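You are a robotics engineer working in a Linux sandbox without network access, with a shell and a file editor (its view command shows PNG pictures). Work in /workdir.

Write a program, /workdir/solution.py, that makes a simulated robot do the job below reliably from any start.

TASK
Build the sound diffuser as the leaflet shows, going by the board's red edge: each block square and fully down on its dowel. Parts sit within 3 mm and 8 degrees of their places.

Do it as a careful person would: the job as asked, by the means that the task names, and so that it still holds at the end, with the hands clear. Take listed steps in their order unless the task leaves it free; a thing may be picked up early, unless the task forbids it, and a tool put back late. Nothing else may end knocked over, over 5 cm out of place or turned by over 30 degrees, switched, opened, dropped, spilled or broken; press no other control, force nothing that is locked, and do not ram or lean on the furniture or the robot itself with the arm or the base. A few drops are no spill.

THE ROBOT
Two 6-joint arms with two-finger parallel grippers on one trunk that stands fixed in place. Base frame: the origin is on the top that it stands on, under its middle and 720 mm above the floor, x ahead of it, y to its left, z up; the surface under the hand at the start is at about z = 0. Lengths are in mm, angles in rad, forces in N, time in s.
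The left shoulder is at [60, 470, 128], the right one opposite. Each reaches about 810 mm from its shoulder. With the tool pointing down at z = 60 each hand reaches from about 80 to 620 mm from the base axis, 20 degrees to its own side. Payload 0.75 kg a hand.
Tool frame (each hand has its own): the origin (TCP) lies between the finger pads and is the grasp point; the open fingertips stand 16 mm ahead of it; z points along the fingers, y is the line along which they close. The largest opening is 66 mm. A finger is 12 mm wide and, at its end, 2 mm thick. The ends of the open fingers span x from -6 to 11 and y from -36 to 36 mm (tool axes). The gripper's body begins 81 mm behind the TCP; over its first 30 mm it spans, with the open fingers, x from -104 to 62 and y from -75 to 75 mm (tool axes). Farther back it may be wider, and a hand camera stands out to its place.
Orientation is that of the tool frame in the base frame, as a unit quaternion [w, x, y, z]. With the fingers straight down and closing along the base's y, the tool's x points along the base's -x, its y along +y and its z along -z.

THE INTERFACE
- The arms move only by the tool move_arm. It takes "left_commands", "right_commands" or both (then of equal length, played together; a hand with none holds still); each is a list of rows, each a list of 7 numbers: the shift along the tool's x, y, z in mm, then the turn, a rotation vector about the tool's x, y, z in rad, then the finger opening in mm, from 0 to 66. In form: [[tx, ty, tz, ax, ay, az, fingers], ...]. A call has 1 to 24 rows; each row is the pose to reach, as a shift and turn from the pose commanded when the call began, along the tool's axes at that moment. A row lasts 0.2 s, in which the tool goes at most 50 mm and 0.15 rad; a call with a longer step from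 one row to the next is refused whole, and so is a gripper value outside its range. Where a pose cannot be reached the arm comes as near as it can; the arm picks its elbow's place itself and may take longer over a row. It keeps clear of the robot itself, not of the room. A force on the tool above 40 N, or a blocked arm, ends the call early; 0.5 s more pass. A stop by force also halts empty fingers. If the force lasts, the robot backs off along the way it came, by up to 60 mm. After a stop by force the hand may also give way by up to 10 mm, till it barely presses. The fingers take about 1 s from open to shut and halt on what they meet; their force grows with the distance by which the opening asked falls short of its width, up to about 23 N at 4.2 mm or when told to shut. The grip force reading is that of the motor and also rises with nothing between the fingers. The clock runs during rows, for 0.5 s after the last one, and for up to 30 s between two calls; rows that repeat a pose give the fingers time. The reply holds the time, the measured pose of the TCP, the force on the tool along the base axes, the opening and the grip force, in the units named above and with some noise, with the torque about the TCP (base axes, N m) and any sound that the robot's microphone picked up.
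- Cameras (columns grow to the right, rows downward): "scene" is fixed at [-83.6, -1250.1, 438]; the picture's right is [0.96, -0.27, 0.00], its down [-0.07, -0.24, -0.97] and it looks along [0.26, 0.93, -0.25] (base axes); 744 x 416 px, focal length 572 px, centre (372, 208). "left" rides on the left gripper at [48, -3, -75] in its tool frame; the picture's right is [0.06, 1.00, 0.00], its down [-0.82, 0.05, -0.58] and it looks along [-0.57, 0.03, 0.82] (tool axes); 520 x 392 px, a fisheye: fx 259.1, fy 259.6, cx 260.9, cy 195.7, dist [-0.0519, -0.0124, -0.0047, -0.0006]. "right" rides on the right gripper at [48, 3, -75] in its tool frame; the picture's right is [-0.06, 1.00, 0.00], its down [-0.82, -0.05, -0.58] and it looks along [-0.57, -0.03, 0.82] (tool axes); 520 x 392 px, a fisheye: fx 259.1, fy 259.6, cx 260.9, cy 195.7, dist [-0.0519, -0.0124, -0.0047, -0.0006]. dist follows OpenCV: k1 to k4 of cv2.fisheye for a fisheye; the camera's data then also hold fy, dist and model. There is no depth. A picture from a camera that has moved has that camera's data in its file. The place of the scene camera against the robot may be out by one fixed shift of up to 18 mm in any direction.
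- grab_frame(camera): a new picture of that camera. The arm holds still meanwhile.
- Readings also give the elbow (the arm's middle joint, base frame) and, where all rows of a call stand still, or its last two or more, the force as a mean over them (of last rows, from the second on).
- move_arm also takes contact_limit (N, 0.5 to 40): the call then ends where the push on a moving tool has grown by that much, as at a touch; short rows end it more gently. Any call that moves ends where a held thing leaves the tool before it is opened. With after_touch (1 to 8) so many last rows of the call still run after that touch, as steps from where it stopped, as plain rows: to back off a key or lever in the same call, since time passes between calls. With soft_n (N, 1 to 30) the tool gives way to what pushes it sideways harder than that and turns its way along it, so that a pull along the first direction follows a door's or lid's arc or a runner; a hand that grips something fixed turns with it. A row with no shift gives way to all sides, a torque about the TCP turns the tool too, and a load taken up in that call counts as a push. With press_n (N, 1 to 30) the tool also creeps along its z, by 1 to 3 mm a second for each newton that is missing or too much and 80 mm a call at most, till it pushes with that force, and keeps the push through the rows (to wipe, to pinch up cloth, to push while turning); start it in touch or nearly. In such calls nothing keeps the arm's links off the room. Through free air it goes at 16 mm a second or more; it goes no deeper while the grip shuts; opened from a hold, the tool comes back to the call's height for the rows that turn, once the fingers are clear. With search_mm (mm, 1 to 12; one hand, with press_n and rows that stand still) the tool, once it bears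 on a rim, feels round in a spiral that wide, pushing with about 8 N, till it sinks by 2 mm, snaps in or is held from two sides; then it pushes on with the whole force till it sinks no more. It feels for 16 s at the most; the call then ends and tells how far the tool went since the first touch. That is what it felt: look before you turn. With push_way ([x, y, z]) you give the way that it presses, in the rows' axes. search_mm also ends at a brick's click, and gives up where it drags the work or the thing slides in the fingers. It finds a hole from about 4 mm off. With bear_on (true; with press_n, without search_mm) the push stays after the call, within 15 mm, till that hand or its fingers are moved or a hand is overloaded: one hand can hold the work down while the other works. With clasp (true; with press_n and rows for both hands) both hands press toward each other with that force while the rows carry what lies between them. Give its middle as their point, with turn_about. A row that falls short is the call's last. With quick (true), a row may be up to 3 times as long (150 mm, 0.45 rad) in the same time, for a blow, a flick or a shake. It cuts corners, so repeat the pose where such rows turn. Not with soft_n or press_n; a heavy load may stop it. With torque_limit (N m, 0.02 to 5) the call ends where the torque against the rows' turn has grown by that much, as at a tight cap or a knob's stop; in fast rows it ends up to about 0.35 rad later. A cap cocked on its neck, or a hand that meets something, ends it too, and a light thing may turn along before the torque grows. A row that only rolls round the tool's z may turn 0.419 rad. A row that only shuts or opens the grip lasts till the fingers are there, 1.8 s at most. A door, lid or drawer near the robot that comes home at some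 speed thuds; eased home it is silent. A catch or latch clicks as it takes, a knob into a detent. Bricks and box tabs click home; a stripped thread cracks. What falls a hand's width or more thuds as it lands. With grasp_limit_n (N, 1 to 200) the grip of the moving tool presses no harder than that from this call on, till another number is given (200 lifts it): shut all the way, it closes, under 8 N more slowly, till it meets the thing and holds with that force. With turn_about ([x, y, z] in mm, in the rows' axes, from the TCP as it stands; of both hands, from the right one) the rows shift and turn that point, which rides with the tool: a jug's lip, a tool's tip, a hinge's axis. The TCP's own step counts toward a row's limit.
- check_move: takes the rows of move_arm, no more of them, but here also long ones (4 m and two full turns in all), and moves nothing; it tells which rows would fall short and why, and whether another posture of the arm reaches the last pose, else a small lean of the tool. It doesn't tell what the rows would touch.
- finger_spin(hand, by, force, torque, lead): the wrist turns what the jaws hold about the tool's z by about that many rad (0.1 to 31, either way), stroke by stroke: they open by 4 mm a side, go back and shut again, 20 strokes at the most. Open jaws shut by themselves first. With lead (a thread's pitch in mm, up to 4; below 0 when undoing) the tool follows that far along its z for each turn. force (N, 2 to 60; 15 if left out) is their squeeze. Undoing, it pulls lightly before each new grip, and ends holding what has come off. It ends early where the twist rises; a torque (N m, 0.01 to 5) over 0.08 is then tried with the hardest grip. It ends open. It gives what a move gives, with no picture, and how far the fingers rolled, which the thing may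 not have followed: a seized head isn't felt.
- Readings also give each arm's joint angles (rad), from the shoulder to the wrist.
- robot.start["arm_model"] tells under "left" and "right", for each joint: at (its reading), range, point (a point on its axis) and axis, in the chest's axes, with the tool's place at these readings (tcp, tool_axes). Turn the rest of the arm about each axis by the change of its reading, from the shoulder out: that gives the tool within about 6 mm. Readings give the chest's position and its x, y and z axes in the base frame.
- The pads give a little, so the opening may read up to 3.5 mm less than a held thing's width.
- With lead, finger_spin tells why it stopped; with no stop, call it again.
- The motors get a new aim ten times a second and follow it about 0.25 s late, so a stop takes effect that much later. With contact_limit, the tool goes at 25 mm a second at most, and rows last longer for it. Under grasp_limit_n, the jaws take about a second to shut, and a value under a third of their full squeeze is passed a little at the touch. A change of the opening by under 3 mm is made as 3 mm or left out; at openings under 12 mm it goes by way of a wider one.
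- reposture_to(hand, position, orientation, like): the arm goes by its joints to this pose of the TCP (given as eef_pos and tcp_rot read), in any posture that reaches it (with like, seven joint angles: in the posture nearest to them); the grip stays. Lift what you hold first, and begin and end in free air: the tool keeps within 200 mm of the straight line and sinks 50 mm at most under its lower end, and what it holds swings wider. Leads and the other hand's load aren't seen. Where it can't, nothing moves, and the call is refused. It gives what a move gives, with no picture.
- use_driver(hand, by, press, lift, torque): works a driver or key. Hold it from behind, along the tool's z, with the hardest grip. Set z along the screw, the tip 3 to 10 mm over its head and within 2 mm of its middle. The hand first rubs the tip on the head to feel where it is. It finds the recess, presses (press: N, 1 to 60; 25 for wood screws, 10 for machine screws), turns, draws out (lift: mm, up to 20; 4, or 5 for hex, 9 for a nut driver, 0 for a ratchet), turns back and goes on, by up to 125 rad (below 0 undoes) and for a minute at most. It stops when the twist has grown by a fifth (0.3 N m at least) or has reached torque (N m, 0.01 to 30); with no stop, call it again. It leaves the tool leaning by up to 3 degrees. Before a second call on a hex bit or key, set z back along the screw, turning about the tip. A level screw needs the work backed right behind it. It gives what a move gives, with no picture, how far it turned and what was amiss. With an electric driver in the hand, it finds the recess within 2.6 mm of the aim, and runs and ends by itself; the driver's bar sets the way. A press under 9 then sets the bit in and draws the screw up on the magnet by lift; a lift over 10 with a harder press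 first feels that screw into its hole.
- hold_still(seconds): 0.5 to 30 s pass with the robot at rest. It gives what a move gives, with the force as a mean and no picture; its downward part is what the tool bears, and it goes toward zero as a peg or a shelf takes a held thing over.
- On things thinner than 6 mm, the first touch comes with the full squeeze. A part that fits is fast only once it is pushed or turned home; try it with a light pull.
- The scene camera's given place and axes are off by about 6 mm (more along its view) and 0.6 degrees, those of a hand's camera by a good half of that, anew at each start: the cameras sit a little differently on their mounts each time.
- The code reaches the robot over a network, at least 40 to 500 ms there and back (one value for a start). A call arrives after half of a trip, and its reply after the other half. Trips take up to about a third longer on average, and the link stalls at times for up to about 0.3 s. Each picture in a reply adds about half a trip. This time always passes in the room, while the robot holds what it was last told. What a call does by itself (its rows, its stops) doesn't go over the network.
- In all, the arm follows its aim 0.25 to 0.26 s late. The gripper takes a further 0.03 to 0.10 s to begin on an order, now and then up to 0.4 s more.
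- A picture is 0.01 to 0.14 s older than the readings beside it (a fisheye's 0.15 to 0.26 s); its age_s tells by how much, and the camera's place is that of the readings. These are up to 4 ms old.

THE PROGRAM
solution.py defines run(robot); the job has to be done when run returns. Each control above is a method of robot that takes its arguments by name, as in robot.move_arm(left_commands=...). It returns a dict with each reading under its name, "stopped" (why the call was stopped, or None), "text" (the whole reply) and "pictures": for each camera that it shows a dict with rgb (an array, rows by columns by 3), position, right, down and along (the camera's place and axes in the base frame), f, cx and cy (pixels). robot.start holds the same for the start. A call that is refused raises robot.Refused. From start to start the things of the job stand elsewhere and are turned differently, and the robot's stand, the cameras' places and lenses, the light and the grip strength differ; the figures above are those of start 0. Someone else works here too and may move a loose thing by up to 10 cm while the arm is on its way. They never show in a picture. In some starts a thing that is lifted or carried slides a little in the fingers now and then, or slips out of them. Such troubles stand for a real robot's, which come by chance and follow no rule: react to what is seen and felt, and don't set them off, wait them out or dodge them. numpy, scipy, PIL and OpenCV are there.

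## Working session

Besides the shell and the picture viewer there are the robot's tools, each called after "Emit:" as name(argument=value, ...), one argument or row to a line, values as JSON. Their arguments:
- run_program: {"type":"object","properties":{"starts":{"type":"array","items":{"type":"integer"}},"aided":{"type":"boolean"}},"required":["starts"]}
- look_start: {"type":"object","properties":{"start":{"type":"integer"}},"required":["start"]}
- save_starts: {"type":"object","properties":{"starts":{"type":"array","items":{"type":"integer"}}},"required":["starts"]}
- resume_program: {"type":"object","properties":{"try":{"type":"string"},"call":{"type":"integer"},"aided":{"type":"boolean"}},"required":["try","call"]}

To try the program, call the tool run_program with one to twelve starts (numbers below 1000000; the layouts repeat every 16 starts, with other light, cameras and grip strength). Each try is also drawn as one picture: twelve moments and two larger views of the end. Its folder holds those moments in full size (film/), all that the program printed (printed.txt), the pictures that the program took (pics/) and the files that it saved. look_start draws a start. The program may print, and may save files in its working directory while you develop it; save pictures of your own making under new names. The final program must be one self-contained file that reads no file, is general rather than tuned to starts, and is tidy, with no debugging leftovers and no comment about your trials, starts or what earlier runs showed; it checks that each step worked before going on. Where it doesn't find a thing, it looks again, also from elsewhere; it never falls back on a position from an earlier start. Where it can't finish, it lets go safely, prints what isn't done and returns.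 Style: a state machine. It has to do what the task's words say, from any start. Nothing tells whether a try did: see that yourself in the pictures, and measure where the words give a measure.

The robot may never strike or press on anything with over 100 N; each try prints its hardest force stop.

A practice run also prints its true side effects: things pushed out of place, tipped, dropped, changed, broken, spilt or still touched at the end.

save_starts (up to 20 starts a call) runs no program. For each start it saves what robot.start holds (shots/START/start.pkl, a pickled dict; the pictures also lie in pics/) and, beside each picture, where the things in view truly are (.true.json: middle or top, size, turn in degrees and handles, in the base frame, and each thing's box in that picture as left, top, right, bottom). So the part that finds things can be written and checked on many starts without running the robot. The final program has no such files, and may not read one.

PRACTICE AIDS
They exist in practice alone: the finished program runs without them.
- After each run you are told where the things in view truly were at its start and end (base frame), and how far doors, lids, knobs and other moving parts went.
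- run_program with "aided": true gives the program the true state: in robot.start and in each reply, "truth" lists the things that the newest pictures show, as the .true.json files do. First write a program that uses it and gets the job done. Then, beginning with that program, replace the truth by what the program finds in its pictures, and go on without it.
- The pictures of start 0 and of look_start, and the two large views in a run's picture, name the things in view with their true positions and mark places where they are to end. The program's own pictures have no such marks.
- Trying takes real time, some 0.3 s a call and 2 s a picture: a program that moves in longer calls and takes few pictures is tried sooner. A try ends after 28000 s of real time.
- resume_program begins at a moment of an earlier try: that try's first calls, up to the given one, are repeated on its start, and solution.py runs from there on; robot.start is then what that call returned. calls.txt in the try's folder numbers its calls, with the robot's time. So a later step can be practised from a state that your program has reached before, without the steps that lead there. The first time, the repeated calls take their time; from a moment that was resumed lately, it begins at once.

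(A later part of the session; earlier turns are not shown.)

```bash
cd /workdir && cat exp_head.py && cat solution.py | tail -n 80 && cat mont.py
```

```text
import numpy as np, cv2, pickle
from scipy.spatial.transform import Rotation as Rot
def rv(w): return cv2.Rodrigues(np.asarray(w,float))[0]
def pose(R,p):
    T=np.eye(4);T[:3,:3]=R;T[:3,3]=p;return T
def logR(R): return Rot.from_matrix(R).as_rotvec()
def q2R(q): return Rot.from_quat([q[1],q[2],q[3],q[0]]).as_matrix()
def Rz(a): c,s=np.cos(a),np.sin(a); return np.array([[c,-s,0],[s,c,0],[0,0,1]])
def Ry(a): c,s=np.cos(a),np.sin(a); return np.array([[c,0,s],[0,1,0],[-s,0,c]])
DOWN=np.diag([-1.,1,-1])
JJ=[0,1,3,4,5,6]
SH={'left':np.array([60,470,128.]),'right':np.array([60,-470,128.])}
SG={'left':np.array([-1,1,1,-1,1,-1]),'right':np.ones(6)}
UP=np.array([59.55,0,300]);L1=np.linalg.norm(UP);A1=np.arctan2(59.55,300);L2=300;L3=199.74
RNG=np.array([[-3.054,3.054],[-1.815,1.2217],[0.0349,3.1067],[-3.054,3.054],[-1.8326,2.199],[-3.054,3.054]])
def fk(h,q,full=False):
    R1=Rz(q[0]);R2=R1@Ry(q[1]);R3=R2@Ry(q[2]);R4=R3@Rz(q[3]);R5=R4@Ry(q[4]);R6=R5@Rz(q[5])
    s=SH[h];e=s+R2@UP;w=e+R3[:,2]*L2;T=pose(R6,w+R6[:,2]*L3)
    if not full: return T
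    return T,np.array([s,s,e,w,w,w]),np.array([R1[:,2],R1[:,1],R1[:,1],R3[:,2],R4[:,1],R5[:,2]])
def ik(h,T):
    w=T[:3,3]-L3*T[:3,2]-SH[h];d=np.linalg.norm(w)
    c=(d*d-L1*L1-L2*L2)/(2*L1*L2)
    if abs(c)>=1: return None
    b=np.arccos(c);q1=np.arctan2(w[1],w[0])
    q2=np.arctan2(np.hypot(w[0],w[1]),w[2])-np.arctan2(L2*np.sin(b),L1+L2*c)-A1;q3=b+A1
    M=(Rz(q1)@Ry(q2+q3)).T@T[:3,:3]
    return np.array([q1,q2,q3,np.arctan2(M[1,2],M[0,2]),np.arccos(np.clip(M[2,2],-1,1)),np.arctan2(M[2,1],-M[2,0])])
def ok(h,T):
    q=ik(h,T)
    return q is not None and (q>RNG[:,0]+.08).all() and (q<RNG[:,1]-.08).all() and q[2]>0.45 and q[4]>.3
def tool(p,yaw,tilt):
    return pose(Rz(np.radians(yaw))@Ry(-np.radians(tilt))@DOWN,p)
def read(r,h): return pose(q2R(r[h+'_tcp_rot']),r[h+'_eef_pos'])
def joints(r,h): return np.array(r[h+'_joint angles'])[JJ]*SG[h]
def path(T0,T,step=40):
    d=T[:3,3]-T0[:3,3]; w=logR(T0[:3,:3].T@T[:3,:3])
    n=int(max(1,np.ceil(max(np.linalg.norm(d)/step,np.linalg.norm(w)/0.14))))
    return [pose(T0[:3,:3]@rv(w*i/n),T0[:3,3]+d*i/n) for i in range(1,n+1)]
def moved(T,tw,c):
    R=rv(tw[3:]);return pose(R,c-R@c+tw[:3])@T
CAL={'left':np.array([3.53,3.2,1.13,-.35,.02,.54,-2.7,.19,.02,-1.79,.8]),'right':np.array([4.37,.04,-1.05,-.46,-.26,-.05,-5.67,-.05,.09,.2,1.02])}
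def true(h,N):
    x=CAL[h];return moved(fk(h,ik(h,N)+np.r_[0,x[7:],x[6]]/57.3),x[:6]/[1,1,1,57.3,57.3,57.3],SH[h])
def nominal(h,T):
    x=CAL[h];B=moved(np.eye(4),x[:6]/[1,1,1,57.3,57.3,57.3],SH[h]);return fk(h,ik(h,np.linalg.inv(B)@T)-np.r_[0,x[7:],x[6]]/57.3)
class X:
    def __init__(s,robot):
        np.set_printoptions(precision=1,suppress=True,linewidth=200,formatter={'float':lambda x:'%.1f'%x})
        s.robot=robot;s.log=[];s.r=robot.start;s.cmd={h:read(s.r,h) for h in SH};s.g={h:66 for h in SH};s.off={h:np.zeros(3) for h in SH}
    def play(s,h,P,**k):
        for i in range(0,len(P),24):
            rows=[]
            for Y in P[i:i+24]:
                D=np.linalg.inv(s.cmd[h])@Y; rows.append([float(v) for v in [*D[:3,3],*logR(D[:3,:3]),s.g[h]]])
            s.r=s.robot.move_arm(**{h+'_commands':rows},**k); s.cmd[h]=Y
    def show(s,tag,h,T):
        r=s.r;A=true(h,read(r,h));s.err=A[:3,3]-T[:3,3]
        print(tag,T[:3,3],'err',s.err,np.degrees(logR(A[:3,:3]@T[:3,:3].T)),'F',np.array(r[h+'_contact_force']),'g',r[h+'_grip_width'],r['t'],r['stopped'] or '',*[f'{k}: {v}' for k,v in r.items() if k not in s.robot.start and 'allow' not in k])
        s.log.append((tag,h,s.cmd[h],r))
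    def go(s,h,T,step=40,hold=0,g=None,tag='go',**k):
        if g is not None: s.g[h]=g
        N=nominal(h,T);N[:3,3]+=s.off[h]
        s.play(h,path(s.cmd[h],N,step)+[N]*hold,**k);s.show(tag,h,T)
    def dither(s,h,T,n=8,a0=1.4,a1=.5,f=np.array([6,15,10,5,5,9])/1000):
        N=nominal(h,T);N[:3,3]+=s.off[h];q=ik(h,N)
        s.play(h,path(s.cmd[h],N)+[fk(h,q+f*a*(-1)**i*np.array([1,1,-1,1,1,1])) for i,a in enumerate(np.linspace(a0,a1,n))]+[N]);s.show('dith',h,T)
    def settle(s,h,T,n=2,**k):
        for i in range(n): s.dither(h,T,**k);s.off[h]=s.off[h]-s.err
    def pic(s,h): s.log.append(('pic',h,None,s.robot.grab_frame(camera=h)))
    def rep(s,h,T):
        N=nominal(h,T);s.r=s.robot.reposture_to(hand=h,position=N[:3,3].tolist(),orientation=Rot.from_matrix(N[:3,:3]).as_quat()[[3,0,1,2]].tolist(),like=np.insert(ik(h,N)*SG[h],2,0).tolist());s.cmd[h]=N
        s.show('rep',h,T)
    def end(s):
        pickle.dump((s.robot.start,s.log),open('log.pkl','wb'));print(' '*3000)
def run(robot):
    x=X(robot)
    try: body(x)
    finally: x.end()
    w=T[:3,3]-L3*T[:3,2]-SH[h];d=np.linalg.norm(w)
    c=(d*d-L1*L1-L2*L2)/(2*L1*L2)
    if abs(c)>=1: return None
    b=np.arccos(c);q1=np.arctan2(w[1],w[0])
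    q2=np.arctan2(np.hypot(w[0],w[1]),w[2])-np.arctan2(L2*np.sin(b),L1+L2*c)-A1;q3=b+A1
    M=(Rz(q1)@Ry(q2+q3)).T@T[:3,:3]
    return np.array([q1,q2,q3,np.arctan2(M[1,2],M[0,2]),np.arccos(np.clip(M[2,2],-1,1)),np.arctan2(M[2,1],-M[2,0])])
def ok(h,T):
    q=ik(h,T)
    return q is not None and (q>RNG[:,0]+.08).all() and (q<RNG[:,1]-.08).all() and q[2]>0.45 and q[4]>.3
def tool(p,yaw,tilt):
    return pose(Rz(np.radians(yaw))@Ry(-np.radians(tilt))@DOWN,p)
def read(r,h): return pose(q2R(r[h+'_tcp_rot']),r[h+'_eef_pos'])
def joints(r,h): return np.array(r[h+'_joint angles'])[JJ]*SG[h]
def path(T0,T,step=40):
    d=T[:3,3]-T0[:3,3]; w=logR(T0[:3,:3].T@T[:3,:3])
    n=int(max(1,np.ceil(max(np.linalg.norm(d)/step,np.linalg.norm(w)/0.14))))
    return [pose(T0[:3,:3]@rv(w*i/n),T0[:3,3]+d*i/n) for i in range(1,n+1)]
def moved(T,tw,c):
    R=rv(tw[3:]);return pose(R,c-R@c+tw[:3])@T
CAL={'left':np.array([3.53,3.2,1.13,-.35,.02,.54,-2.7,.19,.02,-1.79,.8]),'right':np.array([4.37,.04,-1.05,-.46,-.26,-.05,-5.67,-.05,.09,.2,1.02])}
def true(h,N):
    x=CAL[h];return moved(fk(h,ik(h,N)+np.r_[0,x[7:],x[6]]/57.3),x[:6]/[1,1,1,57.3,57.3,57.3],SH[h])
def nominal(h,T):
    x=CAL[h];B=moved(np.eye(4),x[:6]/[1,1,1,57.3,57.3,57.3],SH[h]);return fk(h,ik(h,np.linalg.inv(B)@T)-np.r_[0,x[7:],x[6]]/57.3)
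class X:
    def __init__(s,robot):
        np.set_printoptions(precision=1,suppress=True,linewidth=200,formatter={'float':lambda x:'%.1f'%x})
        s.robot=robot;s.log=[];s.r=robot.start;s.cmd={h:read(s.r,h) for h in SH};s.g={h:66 for h in SH};s.off={h:np.zeros(3) for h in SH}
    def play(s,h,P,**k):
        for i in range(0,len(P),24):
            rows=[]
            for Y in P[i:i+24]:
                D=np.linalg.inv(s.cmd[h])@Y; rows.append([float(v) for v in [*D[:3,3],*logR(D[:3,:3]),s.g[h]]])
            s.r=s.robot.move_arm(**{h+'_commands':rows},**k); s.cmd[h]=Y
    def show(s,tag,h,T):
        r=s.r;A=true(h,read(r,h));s.err=A[:3,3]-T[:3,3]
        print(tag,T[:3,3],'err',s.err,np.degrees(logR(A[:3,:3]@T[:3,:3].T)),'F',np.array(r[h+'_contact_force']),'g',r[h+'_grip_width'],r['t'],r['stopped'] or '',*[f'{k}: {v}' for k,v in r.items() if k not in s.robot.start and 'allow' not in k])
        s.log.append((tag,h,s.cmd[h],r))
    def go(s,h,T,step=40,hold=0,g=None,tag='go',**k):
        if g is not None: s.g[h]=g
        N=nominal(h,T);N[:3,3]+=s.off[h]
        s.play(h,path(s.cmd[h],N,step)+[N]*hold,**k);s.show(tag,h,T)
    def dither(s,h,T,n=8,a0=1.4,a1=.5,f=np.array([6,15,10,5,5,9])/1000):
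        N=nominal(h,T);N[:3,3]+=s.off[h];q=ik(h,N)
        s.play(h,path(s.cmd[h],N)+[fk(h,q+f*a*(-1)**i*np.array([1,1,-1,1,1,1])) for i,a in enumerate(np.linspace(a0,a1,n))]+[N]);s.show('dith',h,T)
    def settle(s,h,T,n=2,**k):
        for i in range(n): s.dither(h,T,**k);s.off[h]=s.off[h]-s.err
    def pic(s,h): s.log.append(('pic',h,None,s.robot.grab_frame(camera=h)))
    def rep(s,h,T):
        N=nominal(h,T);s.r=s.robot.reposture_to(hand=h,position=N[:3,3].tolist(),orientation=Rot.from_matrix(N[:3,:3]).as_quat()[[3,0,1,2]].tolist(),like=np.insert(ik(h,N)*SG[h],2,0).tolist());s.cmd[h]=N
        s.show('rep',h,T)
    def end(s):
        pickle.dump((s.robot.start,s.log),open('log.pkl','wb'));print(' '*3000)
def run(robot):
    x=X(robot)
    try: body(x)
    finally: x.end()
def body(x):
    x.rep('left',tool([260,330,230],-30,0));x.rep('right',tool([260,-330,230],30,0))
    h='right'
    def pick(p,H,yaw,tilt,depth=5):
        x.go(h,tool([*p,200],yaw,tilt));x.go(h,tool([*p,H+40],yaw,tilt));x.settle(h,tool([*p,H+30],yaw,tilt));x.pic(h)
        x.go(h,tool([*p,H],yaw,tilt),step=10);x.settle(h,tool([*p,H-depth],yaw,tilt));x.pic(h)
        x.go(h,tool([*p,H-depth],yaw,tilt),g=0,hold=4,tag='shut');x.pic(h)
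        x.go(h,tool([*p,H+130],yaw,tilt),step=25);x.pic(h)
    pick([345,-176],55,98,15)
    c=np.array([328.,0]);z=18+50
    x.go(h,tool([*c,z+100],90,15));x.pic(h)
    for d in [(0,0),(1.5,0),(2.5,0),(3.5,0),(5,0),(0,2),(0,3.5),(0,-2),(0,-3.5),(0,0)]:
        x.go(h,tool([*c+d,z+30],90,15),step=15);x.settle(h,tool([*c+d,z+21],90,15),3);x.pic(h)
        for dz in (9,3,-3,-9): x.go(h,tool([*c+d,z+dz],90,15),step=3,tag='  down')
        x.pic(h)
    x.go(h,tool([*c,z-3],90,15),g=50,hold=3,tag='open');x.pic(h);x.go(h,tool([*c,z+100],90,15),step=20);x.pic(h)
    pick([368,-285],105,87,30,12)
    c=np.array([288.,0]);z=18+93
    x.go(h,tool([*c,z+110],90,30));x.pic(h)
    x.go(h,tool([*c,z+75],90,30));x.settle(h,tool([*c,z+62],90,30),3);x.pic(h)
    for dz in (50,35,20,9,3,-3,-9): x.go(h,tool([*c,z+dz],90,30),step=3,tag='  down');x.pic(h)
    x.go(h,tool([*c,z-3],90,30),g=50,hold=3,tag='open');x.pic(h);x.go(h,tool([*c,z+100],90,30),step=20);x.pic(h)
import cv2,sys,numpy as np
def mont(files,out,cols,scale=1.0):
    ims=[cv2.imread(f) if isinstance(f,str) else f for f in files]
    if scale!=1: ims=[cv2.resize(i,None,fx=scale,fy=scale,interpolation=cv2.INTER_CUBIC if scale>1 else cv2.INTER_AREA) for i in ims]
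    h=max(i.shape[0] for i in ims);w=max(i.shape[1] for i in ims)
    rows=(len(ims)+cols-1)//cols
    o=np.zeros((rows*h,cols*w,3),np.uint8)
    for k,i in enumerate(ims):
        o[k//cols*h:k//cols*h+i.shape[0],k%cols*w:k%cols*w+i.shape[1]]=i
    cv2.imwrite(out,o)
if __name__=='__main__':
    mont(sys.argv[4:],sys.argv[1],int(sys.argv[2]),float(sys.argv[3]))
```

View /workdir/start0/pics/000_scene.png

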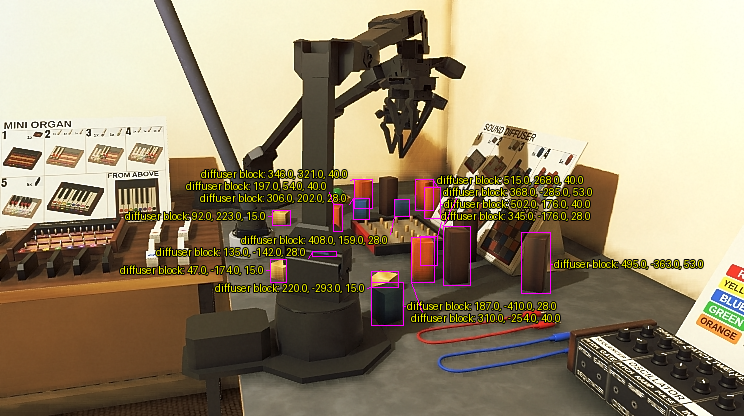

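```bash
cd /workdir && ls runs/006_start0/pics | head -80 && cat runs/006_start0/printed.txt | cut -c1-170 | head -130
```

```text
000_left.json
000_left.png
000_right.json
000_right.png
000_scene.json
000_scene.png
009_right.json
009_right.png
014_right.json
014_right.png
016_right.json
016_right.png
018_right.json
018_right.png
021_right.json
021_right.png
027_right.json
027_right.png
033_right.json
033_right.png
040_right.json
040_right.png
046_right.json
046_right.png
052_right.json
052_right.png
058_right.json
058_right.png
065_right.json
065_right.png
071_right.json
071_right.png
077_right.json
077_right.png
083_right.json
083_right.png
089_right.json
089_right.png
095_right.json
095_right.png
101_right.json
101_right.png
107_right.json
107_right.png
113_right.json
113_right.png
119_right.json
119_right.png
125_right.json
125_right.png
131_right.json
131_right.png
137_right.json
137_right.png
142_right.json
142_right.png
145_right.json
145_right.png
147_right.json
147_right.png
153_right.json
153_right.png
157_right.json
157_right.png
159_right.json
159_right.png
162_right.json
162_right.png
164_right.json
164_right.png
170_right.json
170_right.png
172_right.json
172_right.png
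174_right.json
174_right.png
176_right.json
176_right.png
178_right.json
178_right.png
rep [260.0 330.0 230.0] err [-0.7 -2.2 -3.9] [0.8 0.7 0.0] F [2.4 -3.9 2.3] g 66.0 2.7 
rep [260.0 -330.0 230.0] err [0.5 1.5 -3.4] [-0.6 0.8 -0.0] F [3.4 3.7 2.6] g 66.0 4.3 
go [345.0 -176.0 200.0] err [-2.5 -7.6 -7.3] [-1.1 1.1 -0.6] F [-3.5 -4.1 -2.4] g 66.0 6.7 
go [345.0 -176.0 95.0] err [0.7 -3.3 -1.6] [-0.3 0.4 -0.6] F [1.2 0.6 1.7] g 66.0 8.1 
dith [345.0 -176.0 85.0] err [-2.4 -2.2 -7.2] [-0.8 1.1 0.0] F [-1.9 -0.6 -0.5] g 66.0 11.0 
dith [345.0 -176.0 85.0] err [-0.2 0.5 -2.0] [-0.9 1.0 0.1] F [1.3 0.6 -0.4] g 66.0 13.6 
go [345.0 -176.0 55.0] err [1.4 1.8 6.4] [-0.5 0.4 0.2] F [-0.1 1.0 2.8] g 66.0 15.0 
dith [345.0 -176.0 50.0] err [0.3 -0.4 0.6] [-1.1 0.8 0.1] F [-0.3 1.1 -0.1] g 66.0 17.7 
dith [345.0 -176.0 50.0] err [-0.3 -0.2 -0.1] [-1.0 1.0 0.2] F [1.1 0.8 -1.2] g 66.0 20.3 
shut [345.0 -176.0 50.0] err [-0.6 -0.2 0.0] [-1.0 1.1 -0.1] F [-1.8 -0.2 -0.8] g 37.0 22.5  left_mean force: [1.4, -1.4, 0.49] right_mean force: [-1.39, -1.32, -0.07]
go [345.0 -176.0 185.0] err [-0.6 0.1 -8.8] [-1.6 1.7 0.4] F [0.0 0.5 -3.3] g 37.0 24.5 
go [328.0 0.0 168.0] err [0.5 -2.2 -5.7] [-1.4 1.0 0.4] F [-4.8 -7.6 -2.9] g 37.0 26.3 
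go [328.0 0.0 98.0] err [3.8 0.3 2.9] [-0.9 0.4 -0.3] F [0.7 1.5 2.0] g 37.0 28.1 
dith [328.0 0.0 89.0] err [2.3 -1.1 -5.9] [-1.6 0.9 -0.2] F [2.6 2.5 -0.4] g 37.0 30.8 
dith [328.0 0.0 89.0] err [-1.2 0.8 -3.5] [-1.8 1.0 0.2] F [3.8 6.2 -0.5] g 37.0 33.4 
dith [328.0 0.0 89.0] err [-1.8 -1.2 -2.0] [-2.2 1.3 0.2] F [2.0 3.0 -1.5] g 37.0 36.0 
  down [328.0 0.0 77.0] err [0.2 1.9 10.6] [-1.3 0.6 0.2] F [-1.4 -2.8 0.0] g 37.0 37.6 
  down [328.0 0.0 71.0] err [1.5 3.7 14.7] [-0.9 0.3 0.1] F [-0.1 1.1 2.8] g 37.0 38.9 
  down [328.0 0.0 65.0] err [1.4 4.7 17.4] [-0.4 0.3 0.0] F [1.6 3.0 7.5] g 37.0 40.1 
  down [328.0 0.0 59.0] err [2.2 6.9 22.6] [0.4 0.0 -0.1] F [0.8 1.8 11.6] g 37.0 41.3 
go [329.5 0.0 98.0] err [-1.5 1.4 -0.3] [-2.1 1.3 0.6] F [-2.0 -4.2 -2.9] g 37.0 42.7 
dith [329.5 0.0 89.0] err [2.0 3.1 6.5] [-1.2 0.7 0.1] F [1.9 4.5 1.6] g 37.0 45.4 
dith [329.5 0.0 89.0] err [-0.9 -1.7 -5.2] [-1.9 1.1 -0.0] F [1.2 2.9 -0.6] g 37.0 48.0 
dith [329.5 0.0 89.0] err [-0.9 -0.7 1.7] [-2.0 1.2 0.2] F [-2.0 -2.9 -1.6] g 37.0 50.6 
  down [329.5 0.0 77.0] err [1.9 3.0 11.2] [-0.8 0.5 0.2] F [-0.1 1.1 2.5] g 37.0 52.4 
  down [329.5 0.0 71.0] err [1.2 2.2 11.6] [-0.8 0.4 0.1] F [1.1 2.1 3.9] g 37.0 53.6 
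  down [329.5 0.0 65.0] err [-0.1 4.2 14.2] [-0.4 0.7 0.3] F [-1.3 1.1 5.0] g 37.0 54.9 
  down [329.5 0.0 59.0] err [-0.2 3.6 14.7] [-0.5 0.8 0.2] F [-1.2 0.8 5.7] g 37.0 56.1 
go [330.5 0.0 98.0] err [-2.1 0.2 -8.5] [-2.5 1.7 0.6] F [-1.5 -1.1 -4.2] g 37.0 57.5 
dith [330.5 0.0 89.0] err [0.8 -0.5 -2.1] [-2.2 1.3 0.1] F [-1.5 -1.2 -1.6] g 37.0 60.2 
dith [330.5 0.0 89.0] err [1.5 0.2 0.2] [-2.0 1.1 -0.1] F [0.8 1.6 -1.9] g 37.0 62.8 
dith [330.5 0.0 89.0] err [0.3 -0.3 -0.0] [-2.0 1.1 -0.2] F [3.4 2.9 -1.0] g 37.0 65.4 
  down [330.5 0.0 77.0] err [2.0 1.6 8.5] [-1.2 0.6 -0.5] F [2.2 4.3 1.4] g 37.0 67.0 
  down [330.5 0.0 71.0] err [1.9 1.5 11.3] [-1.1 0.5 -0.5] F [1.2 2.2 1.2] g 37.0 68.2 
  down [330.5 0.0 65.0] err [2.4 3.4 17.1] [-0.4 0.3 -0.5] F [1.2 0.7 7.6] g 37.0 69.5 
  down [330.5 0.0 59.0] err [2.7 5.9 21.9] [0.3 0.0 -0.6] F [1.4 2.5 10.9] g 37.0 70.7 
go [331.5 0.0 98.0] err [-2.2 -0.4 -4.2] [-2.4 1.5 0.1] F [-1.7 -1.8 -3.6] g 37.0 72.1 
dith [331.5 0.0 89.0] err [-1.2 0.7 1.5] [-1.9 1.1 -0.1] F [-0.1 -1.2 -1.5] g 37.0 74.7 
dith [331.5 0.0 89.0] err [-0.8 1.0 0.8] [-1.8 1.1 0.3] F [-1.1 -1.7 -2.8] g 37.0 77.4 
dith [331.5 0.0 89.0] err [0.7 1.2 -0.1] [-1.6 0.9 -0.0] F [4.0 6.3 0.5] g 37.0 80.0 
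  down [331.5 0.0 77.0] err [0.5 1.4 4.7] [-1.1 0.8 0.0] F [4.0 6.3 3.1] g 37.0 81.8 
  down [331.5 0.0 71.0] err [0.4 1.7 10.7] [-0.4 0.5 0.1] F [2.3 5.1 7.7] g 37.0 83.0 
  down [331.5 0.0 65.0] err [0.6 3.2 16.1] [0.1 0.3 -0.0] F [2.6 4.1 10.0] g 37.0 84.2 
  down [331.5 0.0 59.0] err [1.2 5.0 21.7] [0.7 0.2 -0.1] F [0.5 3.1 10.9] g 37.0 85.5 
go [333.0 0.0 98.0] err [-3.1 -1.3 -4.1] [-1.8 1.4 0.5] F [-2.4 -3.4 -3.1] g 37.0 86.9 
dith [333.0 0.0 89.0] err [0.3 -1.1 -0.1] [-1.6 1.0 -0.0] F [1.7 3.2 -0.7] g 37.0 89.5 
dith [333.0 0.0 89.0] err [0.6 -1.2 0.4] [-1.6 0.9 -0.0] F [0.7 1.2 -0.7] g 37.0 92.2 
dith [333.0 0.0 89.0] err [0.1 0.6 1.1] [-1.4 0.8 -0.0] F [3.1 4.2 0.8] g 37.0 94.8 
  down [333.0 0.0 77.0] err [1.1 2.1 8.2] [-0.8 0.3 -0.2] F [0.5 2.3 2.2] g 37.0 96.6 
  down [333.0 0.0 71.0] err [0.8 2.1 10.7] [-0.6 0.2 -0.1] F [1.5 2.6 5.1] g 37.0 97.8 
  down [333.0 0.0 65.0] err [1.2 4.5 15.5] [0.1 -0.0 -0.2] F [2.3 3.5 10.8] g 37.0 99.0 
  down [333.0 0.0 59.0] err [1.2 6.6 20.4] [0.9 -0.2 -0.3] F [1.6 4.7 12.1] g 37.0 100.2 
go [328.0 2.0 98.0] err [0.5 -4.1 -11.5] [-2.6 1.6 -0.2] F [0.4 -1.1 -3.9] g 37.0 101.7 
dith [328.0 2.0 89.0] err [0.4 -1.2 -2.9] [-1.8 1.0 0.1] F [2.0 3.2 -1.3] g 37.0 104.3 
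dith [328.0 2.0 89.0] err [-0.9 0.7 2.0] [-1.8 1.2 -0.1] F [-0.7 -1.5 -1.6] g 37.0 106.9 
dith [328.0 2.0 89.0] err [-0.8 0.5 -0.5] [-1.6 1.0 -0.0] F [1.4 2.0 -0.3] g 37.0 109.6 
  down [328.0 2.0 77.0] err [0.9 2.5 8.7] [-0.9 0.4 -0.1] F [1.6 3.1 1.5] g 37.0 111.2 
  down [328.0 2.0 71.0] err [0.9 2.5 10.5] [-0.7 0.3 -0.1] F [0.3 1.4 2.4] g 37.0 112.4 
  down [328.0 2.0 65.0] err [0.8 4.4 14.0] [-0.2 0.3 -0.2] F [0.0 2.2 4.6] g 37.0 113.7 
  down [328.0 2.0 59.0] err [-0.3 5.1 15.1] [-0.0 0.3 -0.1] F [1.0 2.3 6.5] g 37.0 114.9 
go [328.0 3.5 98.0] err [-2.0 -0.3 -6.4] [-2.3 1.5 0.5] F [-2.2 -1.5 -2.9] g 37.0 116.3 
dith [328.0 3.5 89.0] err [-0.1 0.4 -0.1] [-1.7 1.1 0.2] F [1.6 3.7 0.2] g 37.0 118.9 
dith [328.0 3.5 89.0] err [0.4 -0.1 0.0] [-1.8 1.0 0.2] F [1.3 2.2 -0.9] g 37.0 121.5 
dith [328.0 3.5 89.0] err [-0.8 -1.0 -1.2] [-2.1 1.3 0.1] F [-0.4 -2.0 -1.7] g 37.0 124.2 
  down [328.0 3.5 77.0] err [2.2 3.1 11.5] [-0.9 0.5 -0.0] F [-0.1 1.5 2.3] g 37.0 125.8 
  down [328.0 3.5 71.0] err [2.4 3.2 11.9] [-0.8 0.5 -0.0] F [1.1 1.3 2.7] g 37.0 127.0 
  down [328.0 3.5 65.0] err [2.1 3.8 13.9] [-0.6 0.4 -0.1] F [-0.2 1.3 3.1] g 37.0 128.3 
  down [328.0 3.5 59.0] err [1.7 5.5 18.6] [0.1 0.4 -0.0] F [0.8 3.6 8.9] g 37.0 129.5 
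go [328.0 -2.0 98.0] err [-1.6 0.7 -9.2] [-2.7 1.8 0.6] F [0.0 0.2 -4.3] g 37.0 130.9 
dith [328.0 -2.0 89.0] err [0.8 1.6 -1.3] [-1.9 1.2 0.2] F [2.5 3.5 -0.5] g 37.0 133.5 
dith [328.0 -2.0 89.0] err [-0.4 -0.8 0.4] [-1.9 1.3 0.1] F [-0.5 0.9 -0.6] g 37.0 136.2 
dith [328.0 -2.0 89.0] err [0.2 -0.4 1.1] [-2.0 1.2 0.1] F [0.6 -0.2 -1.4] g 37.0 138.8 
  down [328.0 -2.0 77.0] err [2.3 2.4 10.5] [-0.9 0.6 0.0] F [0.2 2.1 2.0] g 37.0 140.6 
  down [328.0 -2.0 71.0] err [2.7 2.6 11.7] [-0.8 0.5 -0.0] F [1.1 1.7 2.8] g 37.0 141.8 
  down [328.0 -2.0 65.0] err [2.6 3.7 15.2] [-0.4 0.3 -0.1] F [1.5 1.6 5.6] g 37.0 143.1 
  down [328.0 -2.0 59.0] err [3.0 5.8 20.4] [0.3 0.1 -0.2] F [1.2 3.3 10.3] g 37.0 144.3 
go [328.0 -3.5 98.0] err [-0.7 0.2 -7.4] [-2.6 1.7 0.2] F [-0.6 -1.8 -4.0] g 37.0 145.7 
dith [328.0 -3.5 89.0] err [1.0 1.2 -1.1] [-1.9 1.1 -0.2] F [4.2 7.3 -0.2] g 37.0 148.3 
dith [328.0 -3.5 89.0] err [0.3 0.0 -1.2] [-2.0 1.2 0.1] F [3.0 4.9 -0.9] g 37.0 150.9 
dith [328.0 -3.5 89.0] err [0.1 -0.4 -0.8] [-2.0 1.2 0.1] F [0.8 3.1 -1.8] g 37.0 153.6 
  down [328.0 -3.5 77.0] err [1.4 1.7 8.3] [-1.1 0.8 -0.1] F [2.2 4.8 -0.7] g 37.0 155.1 
  down [328.0 -3.5 71.0] err [1.3 1.8 10.5] [-0.8 0.6 0.0] F [2.0 4.3 1.2] g 37.0 156.4 
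  down [328.0 -3.5 65.0] err [1.3 3.7 15.6] [-0.0 0.3 -0.4] F [2.9 5.8 7.7] g 37.0 157.6 
  down [328.0 -3.5 59.0] err [1.8 4.9 20.9] [0.5 0.1 -0.1] F [1.9 5.8 10.1] g 37.0 158.8 
go [328.0 0.0 98.0] err [0.5 -1.9 1.7] [-1.7 1.2 0.2] F [-2.3 -4.5 -2.3] g 37.0 160.2 
dith [328.0 0.0 89.0] err [1.0 -1.0 4.3] [-1.7 0.9 -0.2] F [1.6 2.1 -2.3] g 37.0 162.9 
dith [328.0 0.0 89.0] err [-1.8 2.5 2.0] [-1.4 0.9 0.1] F [1.7 2.9 0.8] g 37.0 165.6 
dith [328.0 0.0 89.0] err [-0.3 0.3 -0.9] [-1.6 0.9 0.1] F [2.4 3.8 0.5] g 37.0 168.2 
  down [328.0 0.0 77.0] err [0.8 1.5 7.0] [-0.9 0.4 -0.0] F [1.8 2.2 1.5] g 37.0 169.8 
  down [328.0 0.0 71.0] err [0.3 1.4 9.4] [-0.8 0.4 0.1] F [1.2 3.4 3.7] g 37.0 171.1 
  down [328.0 0.0 65.0] err [1.2 3.4 14.5] [-0.1 0.2 -0.0] F [0.8 1.7 5.6] g 37.0 172.3 
  down [328.0 0.0 59.0] err [-1.7 4.2 14.6] [-0.3 0.5 0.1] F [-0.1 1.2 8.0] g 37.0 173.5 
open [328.0 0.0 65.0] err [-1.3 0.5 4.7] [-1.0 0.6 0.3] F [-1.8 -2.5 -0.1] g 49.9 175.1  left_mean force: [-0.18, -0.09, 0.13] right_mean force: [-1.42, -1.32, 0.73]
go [328.0 0.0 168.0] err [0.9 1.1 -11.0] [-2.6 1.6 0.6] F [-0.5 0.0 -2.7] g 49.9 177.1 
go [368.0 -285.0 200.0] err [7.0 2.1 6.0] [-0.7 1.1 -0.1] F [6.2 1.1 1.4] g 49.9 179.5 
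go [368.0 -285.0 145.0] err [3.1 1.1 14.5] [-0.4 0.4 0.2] F [0.9 1.3 2.1] g 49.9 180.6 
dith [368.0 -285.0 135.0] err [2.6 -0.4 7.6] [-0.5 0.8 -0.0] F [4.5 1.0 0.6] g 49.9 183.2 
dith [368.0 -285.0 135.0] err [-1.7 0.4 0.2] [-0.4 0.9 -0.1] F [4.3 1.8 0.3] g 49.9 185.8 
go [368.0 -285.0 105.0] err [1.3 0.9 4.7] [-0.3 0.7 -0.0] F [0.9 0.7 2.9] g 49.9 187.4 
dith [368.0 -285.0 93.0] err [-1.6 0.1 -0.3] [-0.5 1.2 -0.2] F [0.2 0.1 0.7] g 49.9 190.0 
dith [368.0 -285.0 93.0] err [-0.5 0.1 -0.8] [-0.6 1.2 0.2] F [2.0 -0.2 0.1] g 49.9 192.8 
shut [368.0 -285.0 93.0] err [-0.7 0.2 -0.6] [-0.5 1.2 0.2] F [1.2 0.2 0.0] g 37.4 194.6  left_mean force: [-0.08, 0.14, -0.09] right_mean force: [1.32, 0.85, -0.16]
go [368.0 -285.0 235.0] err [0.9 1.2 -6.1] [-0.9 2.0 -0.1] F [0.0 0.2 -3.6] g 37.4 196.5 
go [288.0 0.0 221.0] err [1.5 -3.9 -5.4] [-1.4 1.1 -0.0] F [-4.2 -6.0 -3.8] g 37.4 198.9 
go [288.0 0.0 186.0] err [3.5 -1.9 1.8] [-0.9 0.5 -0.5] F [1.1 1.3 1.5] g 37.4 199.9 
dith [288.0 0.0 173.0] err [2.3 1.0 0.8] [-0.9 0.6 0.1] F [1.2 2.3 2.8] g 37.4 202.5 
dith [288.0 0.0 173.0] err [1.7 -1.4 -5.9] [-1.4 0.6 -0.0] F [0.2 1.9 0.8] g 37.4 205.2 
dith [288.0 0.0 173.0] err [-1.7 -1.2 -2.7] [-2.1 1.1 0.1] F [-1.3 -2.6 -2.5] g 37.4 207.8 
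  down [288.0 0.0 161.0] err [0.3 1.7 9.3] [-1.2 0.4 -0.0] F [0.4 1.1 1.3] g 37.4 209.4 
  down [288.0 0.0 146.0] err [0.5 4.2 18.1] [0.1 0.1 -0.1] F [0.2 1.6 8.2] g 37.4 211.4 
  down [288.0 0.0 131.0] err [-0.7 9.7 30.9] [1.9 -0.5 0.1] F [0.5 3.5 15.1] g 37.4 213.4 
  down [288.0 0.0 120.0] err [-5.8 13.7 36.9] [2.9 -0.6 0.6] F [-1.0 6.3 16.0] g 37.6 215.0 
  down [288.0 0.0 114.0] err [-0.9 1.2 10.5] [-0.9 0.5 -0.1] F [0.5 1.2 1.7] g 37.4 216.4 
  down [288.0 0.0 108.0] err [-0.6 3.0 14.5] [-0.3 0.4 -0.1] F [0.0 1.3 5.6] g 37.4 217.8 
  down [288.0 0.0 102.0] err [0.0 5.2 19.9] [0.4 0.2 -0.3] F [-0.5 1.2 8.7] g 37.4 219.2 
open [288.0 0.0 108.0] err [-1.7 1.1 5.6] [-1.3 0.8 0.4] F [-1.0 -0.6 0.0] g 50.2 220.8  left_mean force: [-0.14, -0.35, 0.0] right_mean force: [-1.58, -1.29, 0.13]
go [288.0 0.0 211.0] err [0.3 3.2 -8.3] [-2.5 1.4 0.5] F [-0.4 0.3 -3.5] g 50.2 222.8 
                                                                                                                                                                          
```

```bash
cd /workdir && cat t9.py | head -80; cat t7.py | head -100
```

```text
from vis import *
np.set_printoptions(precision=2,suppress=True,linewidth=220)
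out,sc=pickle.load(open('cal2.pkl','rb'))
W=np.array([1,1,1,250,250,250])
def tq(h,q):
    T,P,A=fk(h,q,True);R=T[:3,:3]
    com=[(P[1]+P[2])/2,(P[2]+P[3])/2,P[3]+R[:,2]*90-R[:,0]*10]
    return np.array([sum(m*np.cross(c-P[j],[0,0,-9.81e-3])@A[j] for m,c,k in zip((.8,.7,.8),com,(1,2,5)) if j<=k) for j in range(6)])
def model(h,q,t,x):
    T=fk(h,q+np.r_[0,x[12:16],0]/57.3+t*np.r_[0,x[16:20],0]/57.3)@pose(rv(x[9:12]/57.3),x[6:9])
    return moved(T,x[:6]/[1,1,1,57.3,57.3,57.3],SH[h])
for s in (0,2,7):
  for h in SH:
    D=[(ik(h,T0),tq(h,ik(h,T0)),T) for (ss,i),(hh,T0,T) in out.items() if ss==s and hh==h][:35]
    for n in (12,16,20):
        def res(x):
            x=np.r_[x,np.zeros(20-n)];o=[]
            for q,t,T in D:
                M=model(h,q,t,x);o.append(np.r_[T[:3,3]-M[:3,3],logR(T[:3,:3]@M[:3,:3].T)]*W)
            return np.concatenate(o)
        r=least_squares(res,np.zeros(n),loss='soft_l1',f_scale=.5);x=r.x
        print(s,h,np.median(abs(r.fun.reshape(-1,6)/W*[1,1,1,57,57,57]),0)*1.48,x[:3],x[3:6],x[6:9],x[9:12],x[12:16],x[16:])
from vis import *
from mont import mont
import scipy.sparse as sp
np.set_printoptions(precision=2,suppress=True,linewidth=200)
cal=pickle.load(open('cal1.pkl','rb'));out={};scenes={}
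for s in (0,2,7):
  st,log=pickle.load(open(f'runs/004_start{s}/log.pkl','rb'));B0=truthboxes(st['truth'])
  V=[]
  for (ss,i),(h,T0,T,H,n,fr) in cal.items():
    if ss==s and log[i-1][3][h+'_grip_width']>30:
        v=View(log[i][3]['pictures'][h],mount(h),log[i-1][3][h+'_grip_width']);v.T=T@v.M;v.key=(s,i);v.T0=T0;v.h=h;V.append(v)
  pts=[]
  for v in V[12:34]:
    u=np.argwhere((v.prob[...,RED]>.9)&v.free)[:,::-1];D=v.rays(u);X=v.T[:3,3]+D*((20-v.T[2,3])/D[:,2:]);pts.append(X[(abs(X[:,0]-260)<80)&(abs(X[:,1])<250)])
  pts=np.concatenate(pts);pts=pts[abs(pts[:,0]-np.median(pts[:,0]))<20];k=np.polyfit(pts[:,1],pts[:,0],1);ym=np.percentile(pts[:,1],[.5,99.5]).mean()
  yaw=-np.arctan(k[0]);c=np.array([np.polyval(k,ym),ym])+86*np.array([np.cos(yaw),np.sin(yaw)])
  x=np.r_[c,yaw,40,12,20,10,2,2,14,4,np.zeros(48)]
  def model(x):
    return board(pose(Rz(x[2]),[x[0],x[1],0]),x[3:11])+[Box(b.kind,moved(b.T,np.array([*x[11+3*i:13+3*i],0,0,0,x[13+3*i]/57]),b.T[:3,3]),b.half*2) for i,b in enumerate(B0)]
  for reach in (8,6,4,3,2,2):
    B=model(x);Bs=[model(x+1e-4*e) for e in np.eye(len(x))];n=len(x);HH=np.zeros((n+6*len(V),)*2);bb=np.zeros(len(HH));Es=[]
    for k,v in enumerate(V):
        E=edges(v,B,reach);g=grad(v,E);Es.append(E)
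        J=np.c_[np.stack([((world(b,E.L,E.I)-E.X)*g).sum(1)*1e4 for b in Bs],1),-g,-np.cross(E.X-v.T[:3,3],g)]
        w=E.w/(1+(E.r/max(.5,reach/4))**2);ix=np.r_[:n,n+6*k:n+6*k+6]
        HH[np.ix_(ix,ix)]+=J.T@(J*w[:,None]);bb[ix]+=J.T@(w*E.r)
    pr=np.r_[np.zeros(11),np.ones(48)*300,np.zeros(6*len(V))]
    d=np.linalg.solve(HH+np.diag(pr+1e-2),bb-pr*np.r_[x,np.zeros(6*len(V))]);x+=d[:n]
    for k,v in enumerate(V): v.T=moved(v.T,d[n+6*k:n+6*k+6],v.T[:3,3])
    print(s,reach,x[:11],x[11:].std().round(2),np.median(np.abs(np.concatenate([E.r[E.w>.5] for E in Es]))).round(3))
  for v in V: out[v.key]=(v.h,v.T0,v.T@inv(v.M))
  scenes[s]=model(x)
  if s==0: mont([draw(V[k],edges(V[k],model(x),2))[:600] for k in (14,17,36,66)],'v/a.png',2,.95)
pickle.dump((out,scenes),open('cal2.pkl','wb'))
```

```bash
cd /workdir && P=runs/006_start0/pics && python3 mont.py v/a.png 3 1.0 $P/009_right.png $P/016_right.png $P/021_right.png $P/027_right.png $P/142_right.png $P/147_right.png $P/162_right.png $P/170_right.png $P/176_right.png
```

```text
(no output)
```

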